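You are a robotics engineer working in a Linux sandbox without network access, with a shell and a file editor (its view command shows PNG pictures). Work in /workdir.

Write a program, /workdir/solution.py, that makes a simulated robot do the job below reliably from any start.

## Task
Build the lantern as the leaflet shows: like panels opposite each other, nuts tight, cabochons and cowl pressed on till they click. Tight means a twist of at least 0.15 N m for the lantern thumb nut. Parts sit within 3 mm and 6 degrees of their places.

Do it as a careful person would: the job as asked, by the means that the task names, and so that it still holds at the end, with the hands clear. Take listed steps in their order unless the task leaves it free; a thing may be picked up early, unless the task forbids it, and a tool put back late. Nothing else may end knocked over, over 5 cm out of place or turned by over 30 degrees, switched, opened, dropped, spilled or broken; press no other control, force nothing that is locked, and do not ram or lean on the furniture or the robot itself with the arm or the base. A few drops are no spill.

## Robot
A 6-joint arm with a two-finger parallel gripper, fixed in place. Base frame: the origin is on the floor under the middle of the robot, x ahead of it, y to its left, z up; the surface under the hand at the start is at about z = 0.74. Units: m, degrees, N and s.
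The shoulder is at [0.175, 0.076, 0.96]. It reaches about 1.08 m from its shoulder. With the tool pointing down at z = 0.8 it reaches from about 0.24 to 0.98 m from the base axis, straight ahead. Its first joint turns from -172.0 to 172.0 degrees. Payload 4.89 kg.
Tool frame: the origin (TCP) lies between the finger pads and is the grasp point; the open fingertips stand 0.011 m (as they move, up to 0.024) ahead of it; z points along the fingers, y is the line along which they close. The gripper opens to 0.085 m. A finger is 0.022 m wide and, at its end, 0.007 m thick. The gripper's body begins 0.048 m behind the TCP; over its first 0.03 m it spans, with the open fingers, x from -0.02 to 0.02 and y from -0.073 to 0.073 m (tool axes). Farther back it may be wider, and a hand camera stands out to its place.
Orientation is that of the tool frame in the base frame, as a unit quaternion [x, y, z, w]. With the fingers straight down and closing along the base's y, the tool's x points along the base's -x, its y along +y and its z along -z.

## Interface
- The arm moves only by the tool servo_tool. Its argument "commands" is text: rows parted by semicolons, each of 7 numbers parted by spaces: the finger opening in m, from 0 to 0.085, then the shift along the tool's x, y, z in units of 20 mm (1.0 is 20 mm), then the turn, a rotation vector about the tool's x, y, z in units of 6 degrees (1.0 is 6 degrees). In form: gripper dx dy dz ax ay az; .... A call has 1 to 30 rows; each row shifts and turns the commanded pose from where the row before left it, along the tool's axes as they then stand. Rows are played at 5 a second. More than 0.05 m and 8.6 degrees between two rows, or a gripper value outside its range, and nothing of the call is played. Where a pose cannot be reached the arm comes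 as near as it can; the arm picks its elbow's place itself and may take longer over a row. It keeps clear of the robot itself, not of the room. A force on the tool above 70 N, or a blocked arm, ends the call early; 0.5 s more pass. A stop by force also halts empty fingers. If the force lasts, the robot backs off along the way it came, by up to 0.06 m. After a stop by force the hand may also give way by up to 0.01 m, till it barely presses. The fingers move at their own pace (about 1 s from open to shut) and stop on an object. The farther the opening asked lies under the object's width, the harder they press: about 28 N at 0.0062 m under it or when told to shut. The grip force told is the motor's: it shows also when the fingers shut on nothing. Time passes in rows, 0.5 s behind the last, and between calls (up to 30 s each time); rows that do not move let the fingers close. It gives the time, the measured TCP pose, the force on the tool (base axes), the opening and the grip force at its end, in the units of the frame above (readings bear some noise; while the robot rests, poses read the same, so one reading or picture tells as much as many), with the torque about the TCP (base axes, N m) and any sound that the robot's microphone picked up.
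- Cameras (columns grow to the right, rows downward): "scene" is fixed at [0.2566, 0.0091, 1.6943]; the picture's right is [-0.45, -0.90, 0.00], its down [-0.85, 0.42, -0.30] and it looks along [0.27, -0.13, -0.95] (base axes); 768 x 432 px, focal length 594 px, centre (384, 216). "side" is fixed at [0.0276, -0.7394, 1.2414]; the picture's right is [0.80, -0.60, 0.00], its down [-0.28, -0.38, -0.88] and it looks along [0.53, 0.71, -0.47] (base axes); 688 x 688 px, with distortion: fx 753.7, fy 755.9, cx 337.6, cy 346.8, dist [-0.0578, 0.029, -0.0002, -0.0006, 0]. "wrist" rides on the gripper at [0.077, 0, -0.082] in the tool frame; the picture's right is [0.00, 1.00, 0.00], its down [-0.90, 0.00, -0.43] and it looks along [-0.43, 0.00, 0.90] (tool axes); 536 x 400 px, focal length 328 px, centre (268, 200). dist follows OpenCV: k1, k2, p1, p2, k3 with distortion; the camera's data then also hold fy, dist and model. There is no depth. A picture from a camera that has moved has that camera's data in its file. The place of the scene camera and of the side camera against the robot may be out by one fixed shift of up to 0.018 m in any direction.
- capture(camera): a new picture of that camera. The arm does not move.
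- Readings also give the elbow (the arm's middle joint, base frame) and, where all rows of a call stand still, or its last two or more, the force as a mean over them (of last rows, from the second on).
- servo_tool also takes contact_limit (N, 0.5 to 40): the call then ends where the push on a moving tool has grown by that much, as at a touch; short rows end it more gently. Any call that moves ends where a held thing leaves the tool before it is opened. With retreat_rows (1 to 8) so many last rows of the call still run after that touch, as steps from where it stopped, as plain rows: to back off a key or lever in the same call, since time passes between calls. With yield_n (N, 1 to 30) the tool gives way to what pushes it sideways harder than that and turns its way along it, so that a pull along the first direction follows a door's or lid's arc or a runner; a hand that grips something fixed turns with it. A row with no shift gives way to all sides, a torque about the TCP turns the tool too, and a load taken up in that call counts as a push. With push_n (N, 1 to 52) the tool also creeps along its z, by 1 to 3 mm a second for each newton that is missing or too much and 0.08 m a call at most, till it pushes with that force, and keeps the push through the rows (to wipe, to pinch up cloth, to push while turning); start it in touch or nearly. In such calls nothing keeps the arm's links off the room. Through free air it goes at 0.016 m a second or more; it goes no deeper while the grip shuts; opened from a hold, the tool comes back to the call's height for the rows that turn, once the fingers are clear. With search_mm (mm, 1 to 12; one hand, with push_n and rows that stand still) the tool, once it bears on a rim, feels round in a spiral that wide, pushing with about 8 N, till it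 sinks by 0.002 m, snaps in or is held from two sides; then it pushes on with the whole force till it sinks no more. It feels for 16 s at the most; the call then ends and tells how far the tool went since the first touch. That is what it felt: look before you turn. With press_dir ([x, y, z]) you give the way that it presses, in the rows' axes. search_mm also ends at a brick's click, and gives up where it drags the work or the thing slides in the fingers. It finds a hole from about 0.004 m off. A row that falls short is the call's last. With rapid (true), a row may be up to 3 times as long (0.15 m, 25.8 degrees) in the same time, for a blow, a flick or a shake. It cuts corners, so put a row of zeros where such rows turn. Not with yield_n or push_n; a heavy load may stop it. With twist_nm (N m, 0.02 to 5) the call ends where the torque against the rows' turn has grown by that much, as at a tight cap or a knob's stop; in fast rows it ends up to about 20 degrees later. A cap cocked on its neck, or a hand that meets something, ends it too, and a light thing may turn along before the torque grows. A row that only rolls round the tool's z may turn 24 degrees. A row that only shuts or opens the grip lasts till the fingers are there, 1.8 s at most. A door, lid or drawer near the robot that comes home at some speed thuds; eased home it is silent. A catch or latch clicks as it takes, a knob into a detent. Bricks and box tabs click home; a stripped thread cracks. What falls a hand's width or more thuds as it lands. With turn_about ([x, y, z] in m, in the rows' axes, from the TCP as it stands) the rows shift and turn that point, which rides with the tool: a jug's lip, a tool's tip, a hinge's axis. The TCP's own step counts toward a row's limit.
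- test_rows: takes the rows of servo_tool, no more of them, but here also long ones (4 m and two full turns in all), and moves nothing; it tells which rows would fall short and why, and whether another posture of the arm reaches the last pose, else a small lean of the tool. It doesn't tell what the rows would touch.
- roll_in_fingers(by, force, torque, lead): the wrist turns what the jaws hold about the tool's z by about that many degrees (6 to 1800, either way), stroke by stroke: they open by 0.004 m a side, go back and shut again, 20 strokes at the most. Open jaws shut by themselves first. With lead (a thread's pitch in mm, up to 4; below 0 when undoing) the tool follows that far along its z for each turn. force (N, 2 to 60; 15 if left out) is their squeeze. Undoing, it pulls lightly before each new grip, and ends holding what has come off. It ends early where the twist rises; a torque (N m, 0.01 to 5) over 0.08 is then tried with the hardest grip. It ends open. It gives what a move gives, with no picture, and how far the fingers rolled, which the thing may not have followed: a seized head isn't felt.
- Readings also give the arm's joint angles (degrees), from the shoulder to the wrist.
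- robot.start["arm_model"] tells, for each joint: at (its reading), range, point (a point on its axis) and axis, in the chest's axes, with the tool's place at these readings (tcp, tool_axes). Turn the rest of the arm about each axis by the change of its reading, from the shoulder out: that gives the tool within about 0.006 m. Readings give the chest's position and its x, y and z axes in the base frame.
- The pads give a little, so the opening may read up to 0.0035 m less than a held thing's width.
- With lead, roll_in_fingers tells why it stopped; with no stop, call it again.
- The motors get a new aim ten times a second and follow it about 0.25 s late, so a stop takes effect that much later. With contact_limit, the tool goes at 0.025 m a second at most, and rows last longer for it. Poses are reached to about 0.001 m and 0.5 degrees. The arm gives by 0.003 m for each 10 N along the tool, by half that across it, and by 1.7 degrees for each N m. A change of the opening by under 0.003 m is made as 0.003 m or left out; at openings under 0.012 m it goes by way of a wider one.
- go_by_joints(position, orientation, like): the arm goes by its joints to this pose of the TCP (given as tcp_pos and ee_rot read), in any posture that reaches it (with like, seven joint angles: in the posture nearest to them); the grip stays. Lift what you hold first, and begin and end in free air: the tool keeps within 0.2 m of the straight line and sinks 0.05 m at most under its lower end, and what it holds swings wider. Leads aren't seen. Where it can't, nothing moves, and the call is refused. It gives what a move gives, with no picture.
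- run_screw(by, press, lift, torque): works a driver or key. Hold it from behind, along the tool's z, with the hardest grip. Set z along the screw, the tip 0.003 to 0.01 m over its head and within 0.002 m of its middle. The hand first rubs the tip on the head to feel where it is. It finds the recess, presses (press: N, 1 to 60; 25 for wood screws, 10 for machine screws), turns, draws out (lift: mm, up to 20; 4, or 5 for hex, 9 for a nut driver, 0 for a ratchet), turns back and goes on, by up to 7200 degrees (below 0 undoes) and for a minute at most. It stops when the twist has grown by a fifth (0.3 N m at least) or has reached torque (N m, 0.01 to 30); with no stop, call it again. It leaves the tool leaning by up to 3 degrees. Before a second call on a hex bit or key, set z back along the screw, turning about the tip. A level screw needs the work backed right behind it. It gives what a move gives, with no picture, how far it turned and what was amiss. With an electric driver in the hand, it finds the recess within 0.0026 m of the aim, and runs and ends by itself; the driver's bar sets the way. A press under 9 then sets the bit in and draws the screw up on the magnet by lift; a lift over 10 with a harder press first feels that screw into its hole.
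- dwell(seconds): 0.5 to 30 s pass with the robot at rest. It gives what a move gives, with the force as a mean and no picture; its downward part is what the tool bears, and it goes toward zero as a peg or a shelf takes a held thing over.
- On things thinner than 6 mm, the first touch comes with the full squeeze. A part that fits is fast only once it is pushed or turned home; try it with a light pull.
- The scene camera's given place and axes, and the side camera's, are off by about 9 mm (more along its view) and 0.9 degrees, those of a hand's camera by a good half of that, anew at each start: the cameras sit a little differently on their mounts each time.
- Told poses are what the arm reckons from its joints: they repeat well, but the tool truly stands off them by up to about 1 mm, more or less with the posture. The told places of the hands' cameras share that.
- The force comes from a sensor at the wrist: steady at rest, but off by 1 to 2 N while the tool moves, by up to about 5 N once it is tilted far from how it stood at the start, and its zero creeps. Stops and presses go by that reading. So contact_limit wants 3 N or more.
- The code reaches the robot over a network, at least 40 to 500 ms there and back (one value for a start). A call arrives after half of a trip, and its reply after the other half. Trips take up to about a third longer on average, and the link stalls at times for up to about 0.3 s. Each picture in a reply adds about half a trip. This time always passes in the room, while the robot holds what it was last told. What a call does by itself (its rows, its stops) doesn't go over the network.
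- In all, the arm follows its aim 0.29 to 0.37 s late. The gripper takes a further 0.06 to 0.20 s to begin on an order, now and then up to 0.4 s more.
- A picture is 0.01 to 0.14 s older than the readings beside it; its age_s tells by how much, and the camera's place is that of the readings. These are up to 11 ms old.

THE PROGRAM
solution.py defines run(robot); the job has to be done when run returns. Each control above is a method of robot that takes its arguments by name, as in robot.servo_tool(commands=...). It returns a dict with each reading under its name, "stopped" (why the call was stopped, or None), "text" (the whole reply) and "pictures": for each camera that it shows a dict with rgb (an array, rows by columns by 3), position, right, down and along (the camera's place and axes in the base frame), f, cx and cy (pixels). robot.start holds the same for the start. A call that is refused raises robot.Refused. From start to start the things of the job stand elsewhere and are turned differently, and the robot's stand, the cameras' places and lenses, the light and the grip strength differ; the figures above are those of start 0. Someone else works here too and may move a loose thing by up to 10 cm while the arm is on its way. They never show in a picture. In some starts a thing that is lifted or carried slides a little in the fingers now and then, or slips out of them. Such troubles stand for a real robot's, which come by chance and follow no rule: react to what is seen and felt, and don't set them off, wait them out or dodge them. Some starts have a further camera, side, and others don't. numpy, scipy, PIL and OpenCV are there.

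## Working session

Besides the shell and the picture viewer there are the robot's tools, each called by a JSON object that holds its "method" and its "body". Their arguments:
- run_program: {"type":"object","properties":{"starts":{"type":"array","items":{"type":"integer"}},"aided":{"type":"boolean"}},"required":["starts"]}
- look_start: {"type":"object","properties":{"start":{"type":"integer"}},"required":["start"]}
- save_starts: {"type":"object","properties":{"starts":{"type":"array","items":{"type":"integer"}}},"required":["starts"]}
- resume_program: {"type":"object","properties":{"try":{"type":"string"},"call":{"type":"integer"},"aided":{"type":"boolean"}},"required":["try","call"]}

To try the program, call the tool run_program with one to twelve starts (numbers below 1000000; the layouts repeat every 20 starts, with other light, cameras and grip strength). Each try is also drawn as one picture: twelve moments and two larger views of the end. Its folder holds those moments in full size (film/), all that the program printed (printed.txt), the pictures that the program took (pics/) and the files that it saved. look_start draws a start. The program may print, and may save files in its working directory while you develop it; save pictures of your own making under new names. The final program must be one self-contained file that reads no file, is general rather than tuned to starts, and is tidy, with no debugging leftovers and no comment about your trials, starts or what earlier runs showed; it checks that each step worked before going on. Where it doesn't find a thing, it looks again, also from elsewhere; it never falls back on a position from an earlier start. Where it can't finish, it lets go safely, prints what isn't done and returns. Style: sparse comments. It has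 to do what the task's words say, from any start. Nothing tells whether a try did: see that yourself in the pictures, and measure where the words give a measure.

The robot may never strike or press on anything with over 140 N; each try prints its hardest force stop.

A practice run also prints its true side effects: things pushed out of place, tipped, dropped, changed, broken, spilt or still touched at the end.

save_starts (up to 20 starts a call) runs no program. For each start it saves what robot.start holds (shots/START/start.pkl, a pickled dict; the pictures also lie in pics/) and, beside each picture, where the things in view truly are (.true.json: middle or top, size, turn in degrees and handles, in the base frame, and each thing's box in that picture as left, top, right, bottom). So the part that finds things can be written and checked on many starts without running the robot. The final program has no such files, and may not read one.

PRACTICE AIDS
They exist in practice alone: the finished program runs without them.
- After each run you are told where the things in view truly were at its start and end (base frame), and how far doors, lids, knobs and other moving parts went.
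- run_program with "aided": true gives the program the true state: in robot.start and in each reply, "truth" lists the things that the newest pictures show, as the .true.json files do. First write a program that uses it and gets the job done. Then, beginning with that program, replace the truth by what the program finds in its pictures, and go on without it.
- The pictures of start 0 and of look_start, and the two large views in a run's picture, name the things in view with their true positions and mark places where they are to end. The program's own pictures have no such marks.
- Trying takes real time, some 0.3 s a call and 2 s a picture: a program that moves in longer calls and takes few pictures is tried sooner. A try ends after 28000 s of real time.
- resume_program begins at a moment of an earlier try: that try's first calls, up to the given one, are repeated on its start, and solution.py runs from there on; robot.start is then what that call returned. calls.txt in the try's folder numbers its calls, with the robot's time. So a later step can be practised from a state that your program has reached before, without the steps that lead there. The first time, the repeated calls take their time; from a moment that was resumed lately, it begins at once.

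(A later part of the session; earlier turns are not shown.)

```bash
cd /workdir/w; cat src/d_arm.py src/z_dev.py
```

```text
# ---------------------------------------------------------------- the arm

GIVE = np.array([0.15, 0.15, 0.4])  # mm per N, across and along the tool
HEADROOM = 150  # the rise that takes a held part clear of everything


class Setback(Exception):
    """A step did not work; it can be tried again."""


class Impasse(Exception):
    """The job can't go on."""


class Arm:
    """Moves the tool in the base frame, keeping track of the pose that it was last told."""

    def __init__(self, robot):
        self.robot = robot
        self.reading = robot.start
        self.mount, self.gains = np.zeros(6), np.ones(3)
        self.opening = min(85, self.width)
        self.clicked = False
        self.aim, self.aim_rot = self.pos, self.rot

    @property
    def pos(self):
        return 1000 * np.array(self.reading['tcp_pos'])

    @property
    def rot(self):
        return Rotation.from_quat(self.reading['ee_rot']).as_matrix()

    @property
    def width(self):
        return 1000 * self.reading['width']

    @property
    def force(self):
        return np.array(self.reading['ft_force'])

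    def call(self, control, **arguments):
        try:
            return getattr(self.robot, control)(**arguments)
        except self.robot.Refused as refusal:
            raise Setback(f'the robot refused: {refusal}') from refusal

    def commands(self, rows):
        return ';'.join(' '.join(f'{x:.5f}' for x in (self.opening / 1000, *row[:3] / 20, *row[3:] / 6)) for row in rows)

    def can_lower(self, pos, rot, *then):
        """Asks the robot whether it can bring the hand down to a pose and go on through further ones."""
        over = pos + HEADROOM * UP
        poses = [(self.aim, self.aim_rot), (np.array([500, 0, 1000]), DOWN),
                 (over, tool(tool_yaw(rot)) if is_tilted(rot) else rot), (over, rot), (pos, rot), *then]
        rows = [np.r_[(b - a) @ rot, turn_between(rot, new_rot)] for (a, rot), (b, new_rot) in zip(poses, poses[1:])]
        return 'short' not in self.call('test_rows', commands=self.commands(rows))['text']

    def play(self, rows, **options):
        """Plays rows of a shift and a turn, in the tool's axes. Returns why they were stopped, if they were."""
        for first in range(0, len(rows), 30):
            self.reading = self.call('servo_tool', commands=self.commands(rows[first:first + 30]), **options)
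            heard = str(self.reading.get('heard'))
            self.clicked |= 'snap' in heard or 'click' in heard
            log('  heard', heard) if heard != 'None' else 0
            if self.reading['stopped']:
                return self.reading['stopped']
        return None

    def follow(self, legs, rot=None, still=1, **options):
        """Goes through legs of a place and a row length; the turn to rot is spread over the longest leg."""
        starts = [self.aim] + [np.asarray(pos, float) for pos, _ in legs]
        longest = np.argmax(norm(np.diff(starts, axis=0)))
        rows, now = [], self.aim_rot
        for i, (pos, step) in enumerate(legs):
            shift, spin = pos - starts[i], np.zeros(3)
            if i == longest and rot is not None:
                spin = turn_between(now, rot)
            n = int(np.ceil(max(norm(shift) / step, norm(spin) / 8.4, 1) - 1e-6))
            for _ in range(n):
                rows.append(np.r_[shift @ now, spin] / n)
                now = now @ twist(spin / n)
        stopped = self.play(rows + [np.zeros(6)] * still, **options)
        if stopped and 'contact_limit' in options and rot is None:
            way = (starts[-1] - starts[0]) / (norm(starts[-1] - starts[0]) + 1e-9)
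            self.aim = starts[0] + way * (way @ (self.pos - starts[0]))
            if norm(self.aim - self.pos) > 3:
                self.take_up()
        elif stopped:
            self.take_up()
        else:
            self.aim, self.aim_rot = starts[-1], now
        return stopped

    def take_up(self):
        self.aim, self.aim_rot = self.pos, self.rot

    def move(self, pos, rot=None, step=45, **options):
        """A move through free air. Its last row is short, which makes it end true."""
        pos, start, start_rot = np.asarray(pos, float), self.aim, self.aim_rot
        for _ in range(2):
            way = pos - self.aim
            legs = [(pos - 2 * way / norm(way), step), (pos, step)] if norm(way) > 10 else [(pos, step)]
            stopped = self.follow(legs, rot, **options)
            if stopped:
                raise Setback(stopped)
            if norm(self.pos - pos) < 2.5:
                self.aim = (self.aim + self.pos) / 2
                self.aim_rot = self.aim_rot @ twist(turn_between(self.aim_rot, self.rot) / 2)
                return
            log('  MISSED', self.pos - pos, self.force)
            self.take_up()
            if norm(self.force) > 12:
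                break
        # At the end of its reach the arm may be unable to go any way but back.
        self.follow([(start, step)], start_rot)
        raise Setback('the arm did not get there')

    def creep(self, pos, rot=None):
        """A move near things, which ends at a touch."""
        self.move(pos, rot, step=12, contact_limit=8)

    def push(self, force, rows=np.zeros((6, 6)), **options):
        """Pushes down through the rows, then takes the load off the arm."""
        if self.aim_rot[2, 2] > -0.99:
            options['press_dir'] = (-self.aim_rot[2]).tolist()
        slack = np.array([*self.force[:2], 2])
        stopped = self.play([*rows, np.zeros(6), np.zeros(6)], push_n=force, **options)
        log('  pushed', force, options, self.pos - self.aim, self.force, 'snap' * self.clicked, (stopped or '')[:60])
        for _ in range(3):
            load = self.force - slack
            load *= [norm(load[:2]) > 6] * 2 + [load[2] > 2]
            if load.any():
                self.play([np.r_[(GIVE * load) @ self.rot, 0, 0, 0], np.zeros(6), np.zeros(6)])
        self.take_up()

    def swing(self, pos, rot):
        """Like move, but wide turns are made upright and never through the end of the last joint's range."""
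        yaw, new_yaw = tool_yaw(self.aim_rot), tool_yaw(rot)
        if abs(new_yaw - yaw) > 20 and is_tilted(self.aim_rot):
            self.move(self.aim, tool(yaw))
        if abs(new_yaw - yaw) > 170:
            self.move((self.aim + pos) / 2, tool((yaw + new_yaw) / 2))
        if abs(new_yaw - yaw) > 20 and is_tilted(rot):
            self.move(pos, tool(new_yaw))
        self.move(pos, rot)

    def set_opening(self, opening):
        self.opening = float(np.clip(opening, 0, 85))
        self.play([np.zeros(6)] * 2)

    def screw(self, torque):
        """Turns a nut down for a while and unwinds the wrist. Returns whether the twist rose to the torque."""
        self.reading = self.call('roll_in_fingers', by=1440, force=15, torque=torque, lead=1.0)
        stopped, joints = self.reading['stopped'] or '', self.reading['joint angles']
        log('  rolled', self.reading.get('fingers rolled'), stopped, self.pos, tool_angles(self.rot), self.reading['t'])
        self.opening = min(85, self.width)
        self.play([np.r_[0, 0, 0, 0, 0, (joints[0] - joints[-1]) / 10]] * 10 + [np.zeros(6)])
        self.take_up()
        return 'twist' in stopped

    def pull_up(self, torque):
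        """Turns a nut on with the hardest grip, up to the torque. Returns the highest twist that two steps in a row met."""
        zero = self.call('dwell', seconds=1.5)['ft_torque'][2]
        self.set_opening(0)
        highest = last = 0
        for _ in range(24):
            self.play([np.r_[0, 0, 0, 0, 0, 1]] * 3)
            now = self.reading['ft_torque'][2] - zero
            log('    twist', round(now, 2), round(self.width, 1))
            highest, last = max(highest, min(last, now)), now
            if highest > torque:
                break
        self.take_up()
        self.set_opening(self.width + 9)
        log('  pulled up', round(highest, 2), self.pos, self.force)
        return highest

    def look(self):
        picture = self.call('capture', camera='wrist')['pictures']['wrist']
        log('look', round(self.width, 1))
        return View(picture, self.mount, self.gains, Thing('hand', self.pos, self.rot, fingers(round(self.width))))


def tool_yaw(rot):
    return np.degrees(np.arctan2(-rot[0, 1], rot[1, 1]))


def is_tilted(rot):
    return rot[2, 2] > -0.88


def tool_angles(rot):
    return np.degrees([np.arctan2(-rot[0, 1], rot[1, 1]), np.arctan2(rot[2, 0], -rot[2, 2])])


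def wrist_fits(pos, rot, things):
    """Whether the arm reaches a tool pose with its wrist's links clear of the things."""
    centre = pos - 242 * rot[:, 2]
    out = (centre - SHOULDER)[:2]
    bearing = np.arctan2(out[1], out[0]) - np.arcsin(134 / max(140, norm(out)))
    side = np.array([-np.sin(bearing), np.cos(bearing), 0])
    back = np.cross(side, rot[:, 2])
    if norm(back) < 0.35:
        return False
    back /= norm(back)
    links = centre + np.array([(0, 0), (100, 0), (100, -65), (100, -130)]) @ [back, side]
    roll = np.degrees(np.arctan2(back @ rot[:, 1], back @ rot[:, 0]))
    return (abs(roll) < 160 and abs(tool_yaw(rot) + np.degrees(-bearing)) < 180
            and 140 < norm(links[-1] - SHOULDER) < 812 and all(t.distance(links).min() > 62 for t in things))


def towards_easy_reach(pos):
    return np.sign(500 - norm(pos[:2])) * np.r_[pos[:2], 0] / norm(pos[:2])


def can_lift(pos, rot, things):
    return wrist_fits(pos, rot, things) and wrist_fits(pos + HEADROOM * UP, rot, [])




def log(*a):
    np.set_printoptions(suppress=True, linewidth=200)
    with open('log.txt', 'a') as f:
        print(*[np.round(x, 2) if isinstance(x, (np.ndarray, np.floating, float)) else x for x in a], file=f)
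```

```bash
cd /workdir/runs; ls | tail -20; grep -h -A22 '== nut' 052_start61/log.txt | grep -v '^look\|twist' | head -90
```

```text
047_start57
048_start58
049_start57
050_start57
051_start58
052_start61
052_start62
052_start63
052_start64
052_start65
052_start66
052_start67
052_start68
052_start69
052_start77
052_start78
052_start79
053_start62
054_start62
055_start78
== nut 544.2
  confirm nut [ 527.57 -361.8   753.16] [-0.04  0.1   0.01] 0.0 0.0 0.58
  way up 0.23
  confirm nut [ 527.62 -361.82  753.29] [ 0.05 -0.02  0.12] 0.0 0.0 0.52
  way up 0.27
  at grasp [ 0.03 -0.23 -0.25] [-30.13  -0.03] 36
  held [ 0.2   0.   25.98] 22.6 29.0
  hold 0.3 -0.5 0.31
  lantern [ 586.27 -226.69  753.69] 65.14 [0.13 0.2 ] 0.16 0.73
  over [ 0.06  0.03 19.63] [-24.86   0.  ]
  lowered 6.4 [-1.27 -0.19] [-0.1 -0.4  0. ] stopped in row 11: the force on the tool changed b
  rolled 1060.0  [ 564.1 -167.1  870.4] [175.76  -0.91] 639.2
  rolled 1080.0  [ 563.7 -167.5  867.9] [-179.66    0.  ] 708.1
--
== nut 753.4
  confirm nut [ 529.67 -415.61  753.2 ] [0.12 0.17 0.  ] 0.0 0.0 0.57
  way up 0.23
  confirm nut [ 529.47 -415.58  753.23] [-0.21  0.01  0.02] 0.0 0.0 0.5
  way up 0.26
  at grasp [-0.29  0.85 -0.02] [-30.16   0.11] 36
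  held [-0.71  0.   26.17] 22.6 28.5
  hold 0.15 -1.5 0.4
  lantern [ 586.27 -226.25  753.69] 64.88 [0.02 0.86] 0.01 0.68
  over [ 0.03 -0.   19.74] [-25.12   0.  ]
  lowered 12.6 [ 0.12 -0.2 ] [ 0.7 -0.4  0.6] stopped in row 9: the force on the tool changed by
  hold 0.08 -2.0 0.28
  SLID [0.01 0.01 2.1 ]
  pushed 8 {'search_mm': 3} [-2.18 -0.3  -6.6 ] [ 0.5 -0.8  1.4]  stopped in row 8: it sank and bears again, or is held from t
  lowered 8.1 [0. 0.] [ 0.1 -0.2  0.2] stopped in row 4: the force on the tool changed by
  hold 0.41 0.5 0.45
  pushed 8 {} [0. 0. 0.] [-1.3  0.6  6.8]  
  lowered 8.1 [0. 0.] [ 0.5 -0.6  0.3] stopped in row 4: the force on the tool changed by
--
== nut 1110.8
  confirm nut [ 531.54 -469.55  753.27] [0.11 0.35 0.01] 0.0 0.0 0.59
  way up 0.23
  confirm nut [ 531.46 -469.56  753.34] [-0.07 -0.05  0.06] 0.0 0.0 0.55
  way up 0.29
  at grasp [ 0.18 -0.07 -0.84] [-30.02  -0.15] 36
  held [ 0.23  0.   25.19] 22.6 28.9
  hold 0.31 0.0 0.31
  lantern [ 585.77 -226.26  753.69] 64.54 [0.14 0.36] -0.17 0.68
  over [ 0.1  -0.25 19.72] [-25.46   0.  ]
  lowered 5.4 [-0.75 -0.33] [-0.6 -0.4 -0.1] stopped in row 12: the force on the tool changed b
  rolled 1070.0  [ 524.8 -248.2  869.3] [165.3    0.01] 1206.4
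  rolled 1090.0  [ 525.  -247.9  867.4] [170.6  -0.2] 1275.1
--
== nut 1348.8
  confirm nut [ 454.87 -456.33  753.45] [ 0.03  0.2  -0.02] 0.0 0.0 0.6
  way up 0.23
  confirm nut [ 454.8  -456.35  753.33] [-0.08 -0.01 -0.09] 0.0 0.0 0.52
  way up 0.29
  at grasp [ 0.41 -0.42  0.08] [0.23 0.11] 36
  held [ 0.38  0.   26.01] 22.6 28.7
  MISSED [ 2.05 -0.94  1.77] [ 0.1 -0.2 -0.7]
  hold 0.42 0.0 0.42
  lantern [ 585.54 -226.37  753.69] 64.27 [-0.27 -0.12] -0.24 0.65
  over [-0.57  0.24 18.8 ] [19.27  0.  ]
  lowered 5.6 [0.02 0.02] [ 0.4  0.2 -0.1] stopped in row 11: the force on the tool changed b
  rolled 1100.0  [ 645.  -205.1  868.8] [179.89  -0.23] 1448.2
  rolled 1080.0  [ 644.8 -205.4  866.5] [179.77  -0.69] 1516.8
```

```bash
cd /workdir/w; cat src/a_shapes.py src/b_vision.py
```

```text
"""Builds the lantern kit, guided by the wrist camera and the wrist force.

Lengths are in mm, angles in degrees and forces in N, except at the robot's interface.
"""
from collections import namedtuple
from copy import copy
from functools import cache, cached_property
from itertools import islice, product, takewhile

import cv2
import numpy as np
from scipy.ndimage import grey_erosion
from scipy.optimize import least_squares
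from scipy.spatial import ConvexHull
from scipy.spatial.transform import Rotation
from scipy.stats import siegelslopes

UP = np.array([0.0, 0.0, 1.0])
CORNERS = np.array([(1, 1), (-1, 1), (-1, -1), (1, -1)], float)
SIDES = np.array([(1, 0), (0, 1), (-1, 0), (0, -1)], float)


def turn(axis, angle):
    return Rotation.from_euler(axis, angle, degrees=True).as_matrix()


def twist(vector):
    return Rotation.from_rotvec(vector, degrees=True).as_matrix()


def turn_between(rot, new_rot):
    return Rotation.from_matrix(rot.T @ new_rot).as_rotvec(degrees=True)


def heading(rot):
    return np.degrees(np.arctan2(rot[1, 0], rot[0, 0]))


def wrap(angle, period=360):
    return (angle + period / 2) % period - period / 2


def norm(v):
    return np.linalg.norm(v, axis=-1)


# ---------------------------------------------------------------- shapes

def edge(a, b, left, right):
    """Rows of point, tangent and the normals of the two faces that meet there."""
    n = max(1, round(norm(b - a) / 2))
    points = a + (b - a) * (np.arange(n)[:, None] + 0.5) / n
    return np.hstack([points, np.tile([*(b - a) / norm(b - a), *left, *right], (n, 1))])


def ring(radius, z, at=(0, 0), n=32):
    a = (np.arange(n) + 0.5) * 2 * np.pi / n
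    return np.column_stack([at[0] + radius * np.cos(a), at[1] + radius * np.sin(a), np.full(n, z)])


def mark(loop, facing=UP):
    """The outline of a hole or a pocket in a face."""
    return np.vstack([edge(a, b, facing, facing) for a, b in zip(loop, np.roll(loop, 1, 0))])


def moved_edges(edges, pose):
    return np.hstack([pose.world(edges[:, :3]), (edges[:, 3:].reshape(-1, 3) @ pose.rot.T).reshape(-1, 9)])


class Solid:
    """A convex solid."""

    def __init__(self, corners):
        self.corners = np.array(corners, float)
        hull = ConvexHull(self.corners)
        normals = hull.equations[:, :3]
        self.planes = np.unique(hull.equations.round(5), axis=0)
        self.edges = np.vstack([
            edge(*self.corners[np.delete(hull.simplices[i], k)], normals[i], normals[j])
            for i, row in enumerate(hull.neighbors) for k, j in enumerate(row)
            if j > i and normals[i] @ normals[j] < 0.9999])
        self.middle = self.corners.mean(0)
        self.reach = norm(self.corners - self.middle).max()

    def moved(self, pose):
        return Solid(pose.world(self.corners))

    def distance(self, points):
        return (points @ self.planes[:, :3].T + self.planes[:, 3]).max(1)

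    def hides(self, points, eye, grow):
        ray = eye - points
        hidden = norm(np.cross(ray, self.middle - points)) < (self.reach + grow) * norm(ray)
        height = points[hidden] @ self.planes[:, :3].T + self.planes[:, 3] - grow
        slope = ray[hidden] @ self.planes[:, :3].T + 1e-9
        t = -height / slope
        hidden[hidden] = np.where(slope < 0, t, 0).max(1).clip(0) < np.where(slope > 0, t, 1).min(1)
        return hidden


def block(x, y, z):
    return Solid([(a, b, c) for a in x for b in y for c in z])


def box(half_x, half_y, z0, z1):
    return block((-half_x, half_x), (-half_y, half_y), (z0, z1))


def lathe(*profile, at=(0, 0), n=32):
    return Solid(np.vstack([ring(r, z, at, n) for r, z in profile]))


class Shape:
    def __init__(self, colour, solids, marks=()):
        self.colour = colour
        self.solids, self.marks = solids, list(marks)
        self.edges = np.vstack([s.edges for s in solids] + self.marks)
        self.corners = np.vstack([s.corners for s in solids])
        self.skin = self.edges[np.unique(self.edges[:, :3] // 2.5, axis=0, return_index=True)[1], :3]
        self.middle = (self.corners.min(0) + self.corners.max(0)) / 2
        self.reach = norm(self.corners - self.middle).max()
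        main = solids[0]
        picks = main.edges[np.linspace(0, len(main.edges) - 1, 60).astype(int), :3]
        self.inside = main.middle + (picks - main.middle) * np.resize([0.8, 0.55, 0.7], 60)[:, None]


def dome(radius, height, z, start):
    angles = np.radians(np.arange(start, 86, 21))
    return lathe(*zip(radius * np.cos(angles), z + height * np.sin(angles)), n=24)


ROD_PITCH, RING_PITCH = 45, 44
PLATE, TRAY, RACK, SOCKET_FLOOR = 14, 14, 18, 4
SHAPES = {
    'base': Shape('brass', [box(62.1, 62.1, -PLATE, -0.6), lathe((13, -0.6), (13, 21.9))]
                  + [lathe((2.9, -0.6), (2.9, 98.9), at=c * ROD_PITCH, n=12) for c in CORNERS],
                  [mark(ring(5, 21.9, n=16))] + [mark(ring(13.3, -0.6, c * ROD_PITCH, 4)) for c in CORNERS]),
    'cup': Shape('copper', [lathe((21.9, 10), (21.9, 19.6)), lathe((4.8, 0), (4.8, 10), n=12)], [mark(ring(20, 19.6))]),
    'light': Shape('white', [lathe((18.8, 0), (18.8, 15.6))]),
    'post': Shape('black', [box(8, 8, 0, 88)]),
    'panel': Shape('metal', [box(39.5, 0.6, 0, 83)]),
    'roof': Shape('copper', [box(58, 58, 0, 2), lathe((20.6, 2), (20.6, 22.7))],
                  [mark(ring(17, 22.7))] + [mark(ring(3.6, 2, c * ROD_PITCH, 12)) for c in CORNERS]),
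    'nut': Shape('brass', [lathe((12, 4), (12, 14)), lathe((6.8, 0), (6.8, 4), n=20)],
                 [mark(ring(3.2, 14, n=12)), mark(ring(3.2, 0, n=12), -UP)]),
    'cabochon': Shape('blue', [dome(7.1, 3.7, 11.3, 0), lathe((8, 0), (8, 11.2), n=24)]),
    'cowl': Shape('brass', [lathe((23.8, 5.8), (23.8, 13.4), (3, 25.5)), lathe((16.8, 0), (16.8, 5.8)),
                            dome(6.8, 6.8, 31, -84)]),
}


class Thing:
    """A shape at a pose."""

    def __init__(self, kind, pos, rot=None, shape=None):
        self.kind = kind
        self.shape = shape or SHAPES[kind]
        self.pos = np.array(pos, float)
        self.rot = np.eye(3) if rot is None else rot
        self.metal = None
        self.doubtful = False

    def at(self, pos, rot=None):
        return Thing(self.kind, pos, self.rot if rot is None else rot, self.shape)

    def spun(self, axis, angle):
        """The thing turned about one of its own axes through its middle."""
        rot = self.rot @ turn(axis, angle)
        return self.at(self.middle - rot @ self.shape.middle, rot)

    def carried_by(self, pos, rot):
        return self.at(pos + rot @ self.pos, rot @ self.rot)

    def seen_from(self, pos, rot):
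        return self.at((self.pos - pos) @ rot, rot.T @ self.rot)

    def world(self, points):
        return points @ self.rot.T + self.pos

    def local(self, points):
        return (points - self.pos) @ self.rot

    @property
    def middle(self):
        return self.world(self.shape.middle)

    @property
    def tilt(self):
        return np.degrees(np.arccos(np.clip(self.rot[2, 2], -1, 1)))

    @property
    def upright(self):
        return self.tilt < 8 and (self.kind != 'panel' or abs(self.rot[2, 0]) < 0.05)

    @property
    def bottom(self):
        return self.world(self.shape.corners)[:, 2].min()

    @property
    def top(self):
        return self.world(self.shape.corners)[:, 2].max()

    def hides(self, points, eye, grow):
        points, eye = self.local(points), self.local(eye)
        return np.any([s.hides(points, eye, grow) for s in self.shape.solids], axis=0)

    def distance(self, points):
        return np.min([s.distance(self.local(points)) for s in self.shape.solids], axis=0)

    def outline(self, eye):
        """Points and tangents of the edges that show from eye."""
        e = self.shape.edges
        sight = self.local(eye) - e[:, :3]
        left, right = (sight * e[:, 6:9]).sum(1) > 0, (sight * e[:, 9:]).sum(1) > 0
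        bend = (e[:, 6:9] * e[:, 9:]).sum(1)
        e = e[(left != right) | (left & ((bend < 0.6) | (bend > 0.99995)))]
        points, tangents = self.world(e[:, :3]), e[:, 3:6] @ self.rot.T
        shown = ~self.hides(points, eye, -0.2)
        return points[shown], tangents[shown]


# ---------------------------------------------------------------- the hand

CAMERA_AT = np.array([77.0, 0.0, -82.0])
CAMERA_ALONG = np.array([-0.43, 0.0, 0.903])
DOWN = np.diag([-1.0, 1.0, -1.0])


def tip_reach(opening):
    """How far the fingertips stand ahead of the TCP; they swing on a parallelogram."""
    return np.sqrt(57.5 ** 2 - (opening / 2 - 5.5) ** 2) - 33


def tool(yaw, tilt=0):
    """The tool's axes; a tilt over 0 raises the camera's side."""
    return turn('z', yaw) @ DOWN @ turn('y', tilt)


def finger_corners(inner, outer):
    tip, y = tip_reach(inner), outer / 2
    parts = [(11, [(inner / 2, tip), (y + 7.5, tip), (y + 7.5, tip - 46), (inner / 2, tip - 46)]),
             (9, [(y + 6, tip - 13), (y + 9, tip - 15), (y + 14, tip - 38), (y + 6, tip - 46)]),
             (19, [(y + 4, tip - 48), (y + 20, tip - 40), (y + 27, tip - 46), (73, -48), (73, -80), (y + 4, -80)])]
    return [np.array([(x, side * y, z) for x in (-half, half) for y, z in outline])
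            for half, outline in parts for side in (1, -1)]


@cache
def fingers(opening):
    return Shape('black', [Solid(c) for c in finger_corners(opening, opening)])


@cache
def swept_hand(inner, outer):
    """The room that the hand takes up as it comes in along its z and closes from outer to inner."""
    solids = [Solid(np.vstack([c, c - 60 * UP])) for c in finger_corners(inner, outer)]
    return Shape('black', solids + [box(20, 73, -110, -48), lathe((62, -330), (62, -120), (40, -72), n=12),
                                    block((30, 100), (-32, 32), (-130, -62))])


def clearance(hand, things):
    gaps = [50]
    for thing in things:
        if norm(thing.middle - hand.middle) < thing.shape.reach + hand.shape.reach:
            gaps.append(hand.distance(thing.world(thing.shape.skin)).min())
            gaps.append(thing.distance(hand.world(hand.shape.corners)).min())
    return min(gaps)


# ---------------------------------------------------------------- pictures

TABLE_GREEN = np.array([60, 76, 64])


def white_balance(views):
    """The gains that give the table its usual green."""
    pixels = np.vstack([cv2.blur(view.rgb, (8, 8))[::8, ::8].reshape(-1, 3) for view in views])
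    r, g, b = pixels.T
    table = pixels[(g > 0.96 * r) & (g > 0.9 * b) & (g > 25) & (g < 130)]
    gains = TABLE_GREEN / np.median(table, axis=0) if len(table) else np.ones(3)
    return (gains / gains[1]) ** 0.9


def colour_classes(rgb, gains):
    rgb = cv2.GaussianBlur(rgb, (0, 0), 0.7)
    r, g, b = np.moveaxis(rgb * gains + 6, 2, 0)
    red, blue, light = np.log(r / g), np.log(b / g), np.maximum(np.maximum(r, g), b)
    dark, glare = light < 42, rgb[..., 0] > 230
    copper = ~dark & ((red > 0.26 - 0.12 * blue) | (glare & (red > 0.1) & (red > -0.7 * blue)))
    brass = ~dark & ~copper & (((red > 0.05) & ((blue < -1.25) | (0.9 * g - b > 38))) | (glare & (blue < -0.12)))
    green = (red < -0.08) & (blue < 0.05) & (light > 20)
    classes = dict(copper=copper, brass=brass, metal=brass | copper, green=green, black=dark & ~green,
                   white=(light > 70) & (red > -0.08) & (red < 0.19) & (abs(blue) < 0.24),
                   blue=(blue > 0.2) & (red < -0.1) & (b > 28),
                   wood=~dark & ~copper & ~brass & (red > 0.08) & (blue < -0.24))
    return {name: mask.astype(np.uint8) for name, mask in classes.items()}


def sample(image, uv, how=cv2.INTER_LINEAR):
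    uv = np.asarray(uv, np.float32)
    if not uv.size:
        return np.zeros(uv.shape[:-1] + image.shape[2:], image.dtype)
    flat = uv.reshape(-1, uv.shape[-2], 2)
    return cv2.remap(image, flat, None, how).reshape(uv.shape[:-1] + image.shape[2:])


class View:
    """A wrist picture. mount corrects the camera's told place (mm) and axes (degrees), gains its colour cast."""

    def __init__(self, picture, mount, gains, hand):
        self.mount, self.gains, self.hand = mount, gains, hand
        self.told_eye = 1000 * np.array(picture['position'])
        self.told_axes = Rotation.from_matrix(np.array([picture[k] for k in ('right', 'down', 'along')]).T).as_matrix()
        self.focal = picture['f']
        self.centre = np.array([picture['cx'], picture['cy']]) - 0.5
        self.rgb = np.asarray(picture['rgb'], np.float32)
        self.size = np.array(self.rgb.shape[1::-1])
        self.tone = 16 * np.sqrt(cv2.GaussianBlur(self.rgb, (0, 0), 0.6) + 12)
        gx, gy = (cv2.Sobel(self.tone, -1, *order, scale=1 / 8) for order in ((1, 0), (0, 1)))
        xx, yy, xy = (cv2.GaussianBlur(p.sum(2), (0, 0), 0.6) for p in (gx * gx, gy * gy, gx * gy))
        self.grain = np.dstack([xx - yy, 2 * xy]) / (xx + yy + 30)[..., None]

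    @cached_property
    def colours(self):
        return colour_classes(self.rgb, self.gains)

    def camera(self, mount=None):
        mount = self.mount if mount is None else mount
        return self.told_eye + self.told_axes @ mount[:3], self.told_axes @ twist(mount[3:])

    def project(self, points, mount=None):
        eye, axes = self.camera(mount)
        q = (points - eye) @ axes
        return self.centre + self.focal * q[..., :2] / q[..., 2:].clip(1)

    def shows(self, points, others=()):
        uv, eye = self.project(points), self.camera()[0]
        shown = ((uv > 3) & (uv < self.size - 4)).all(1)
        for other in (self.hand, *others):
            ray = eye - points[shown]
            if (norm(np.cross(ray, other.middle - points[shown])) < other.shape.reach * norm(ray)).any():
                shown[shown] = ~other.hides(points[shown], eye, 0.4)
        return shown

    def edges_of(self, thing, others=()):
        """The thing's visible edge points, with their pixels and their normals in the picture."""
        points, tangents = thing.outline(self.camera()[0])
        uv = self.project(points)
        keep = np.unique((uv // 2.5) @ [1, 4096], return_index=True)[1]
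        keep = keep[self.shows(points[keep], others)]
        points, uv = points[keep], uv[keep]
        along = self.project(points + 0.1 * tangents[keep]) - uv
        return points, uv, along[:, ::-1] * [1, -1] / (norm(along)[:, None] + 1e-9)

    def without(self, things):
        """The view with the edges of these things left out."""
        free, view = np.ones(self.size[::-1], np.uint8), copy(self)
        for thing in things:
            u, v = self.edges_of(thing)[1].round().astype(int).T
            free[v, u] = 0
        view.grain = self.grain * cv2.erode(free, np.ones((5, 5), np.uint8))[..., None]
        return view

    def agreement(self, uv, normals):
        """How well the picture's edges at uv run across the normals, from -1 to 1."""
        nx, ny = normals.T
        return (sample(self.grain, uv) * np.column_stack([nx * nx - ny * ny, 2 * nx * ny])).sum(-1)

    def nearest_edges(self, uv, normals, reach):
        steps = np.arange(-reach - 1, reach + 1.01, 0.25)
        line = uv[:, None] + steps[:, None] * normals[:, None]
        along = normals[:, None, ::-1] * [1, -1]
        profile = sum(sample(self.tone, line + k * along, cv2.INTER_CUBIC) for k in (-1, 0, 1)) / 3
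        rise, steps = norm(profile[:, 6:] - profile[:, :-6]), steps[4:-4]
        peak = (rise[:, 1:-1] >= rise[:, :-2]) & (rise[:, 1:-1] > rise[:, 2:])
        merit = peak * rise[:, 1:-1] * np.exp(-0.5 * (steps / reach) ** 2)
        best = merit.argmax(1)
        return uv + steps[best, None] * normals, merit.max(1) > 5


# ---------------------------------------------------------------- fitting

def refine(thing, views, others, slack, reaches=(2.5, 1.5, 1.2), mount=None):
    """Lays the thing's edges on the pictures' edges.

    slack is how far the pose may be out: shifts along and turns about the base frame's axes, 0 for fixed.
    If the cameras' mount is given, it is fitted too, in place.
    """
    slack = np.concatenate([slack, np.zeros(6) if mount is None else [8, 8, 8, 1, 1, 1]])
    free, x = slack > 0, np.zeros(12)
    first_mount = views[0].mount.copy()

    def posed(x):
        rot = twist(x[3:6])
        return thing.at(thing.middle + x[:3] + rot @ (thing.pos - thing.middle), rot @ thing.rot)

    def misses(values):
        y = np.zeros(12)
        y[free] = values
        now = posed(y)
        return np.concatenate([((view.project(now.world(points), first_mount + y[6:]) - found) * normals).sum(1)
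                               for view, points, found, normals in matches])

    for reach in reaches:
        now, matches = posed(x), []
        for view in views:
            points, uv, normals = view.edges_of(now, others)
            if len(points):
                found, good = view.nearest_edges(uv, normals, reach)
                matches.append((view, now.local(points[good]), found[good], normals[good]))
        if sum(len(m[1]) for m in matches) < 12:
            break
        values = x[free]
        slopes = np.column_stack([misses(values + 0.01 * e) for e in np.eye(len(values))])
        miss = misses(values)
        slopes, step = (slopes - miss[:, None]) / 0.01, np.zeros(len(values))
        for _ in range(6):
            weighted = slopes.T / (1 + ((miss + slopes @ step) / (0.3 * reach)) ** 2)
            step = -np.linalg.solve(weighted @ slopes + np.diag(2 / slack[free] ** 2),
                                    weighted @ miss + 2 * values / slack[free] ** 2)
        x[free] = values + step
        if mount is not None:
            mount[:] = first_mount + x[6:]
    return posed(x)


def scan(thing, views, others, shifts):
    """Scores the thing at each of the shifts: its edges' agreement, its share of the right colour, the points used."""
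    edges, colour, count, inside_count = np.zeros(len(shifts)), np.zeros(len(shifts)), 0, 0
    for view in views:
        points, _, normals = view.edges_of(thing, others)
        stride = 1 + len(points) * len(shifts) // 150000
        if len(points):
            edges += stride * view.agreement(view.project(points[::stride] + shifts[:, None]), normals[::stride]).sum(1)
            count += len(points)
        inside = thing.world(thing.shape.inside)
        inside = inside[view.shows(inside, others)]
        if len(inside):
            colour += sample(view.colours[thing.shape.colour], view.project(inside + shifts[:, None]),
                             cv2.INTER_NEAREST).sum(1)
            inside_count += len(inside)
    return edges / (count + 10), colour / (inside_count + 1), count


def merit(edges, colour):
    return edges * np.minimum(1, 0.2 + 1.1 * colour)


def score(thing, views, others):
    edges, colour, _ = scan(thing, views, others, np.zeros((1, 3)))
    return merit(edges, colour)[0]


def has_own_edges(thing, views, others):
    """Whether two of the views show edges of the thing that the other things don't account for."""
    return sum(score(thing, [view.without(others)], others) > 0.25 for view in views) > 1


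def grid(reach, step):
    a = np.arange(-round(reach / step), round(reach / step) + 1) * step
    shifts = np.stack(np.meshgrid(a, a, [0.0]), -1).reshape(-1, 3)
    return shifts[norm(shifts) <= reach + 1e-6]


def best_of(guesses, views, others, shifts, keep=1):
    """The best few of the guesses, each at its best shift."""
    ranked = []
    for guess in guesses:
        merits = merit(*scan(guess, views, others, shifts)[:2])
        ranked.append((merits.max(), guess.at(guess.pos + shifts[merits.argmax()])))
    return [thing for _, thing in sorted(ranked, key=lambda r: -r[0])[:keep]]


def calibrate(base, views):
    """Fits the camera's mount to views of the base from several sides. Returns the base's pose."""
    mount, marks, sightings = views[0].mount, base.shape.corners[::5], []
    for view in views:
        if view.shows(base.world(marks)).mean() > 0.7:
            guess = best_of([base.at(base.pos, turn('z', a) @ base.rot) for a in (-1.5, 0, 1.5)], [view], [], grid(36, 1.5))[0]
            seen = refine(guess, [view], [], [3, 3, 10, 1, 1, 1], (8, 6, 4, 2.5, 1.5))
            if score(seen, [view], []) > 0.3:
                sightings.append((view, view.project(seen.world(marks))))

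    def misses(x):
        points = base.at(base.pos + x[:3], turn('z', x[3]) @ base.rot).world(marks)
        return np.concatenate([(v.project(points, x[4:]) - uv).ravel() for v, uv in sightings] + [x[4:7] / 2, x[7:] * 4])

    x = least_squares(misses, np.r_[0, 0, 0, 0, mount], loss='soft_l1').x
    mount[:] = x[4:]
    base = base.at(base.pos + x[:3], turn('z', x[3]) @ base.rot)
    return refine(base, views, [], [2, 2, 2, 0, 0, 1], (2.5, 1.5, 1.2, 1.2, 1.2), mount)
```

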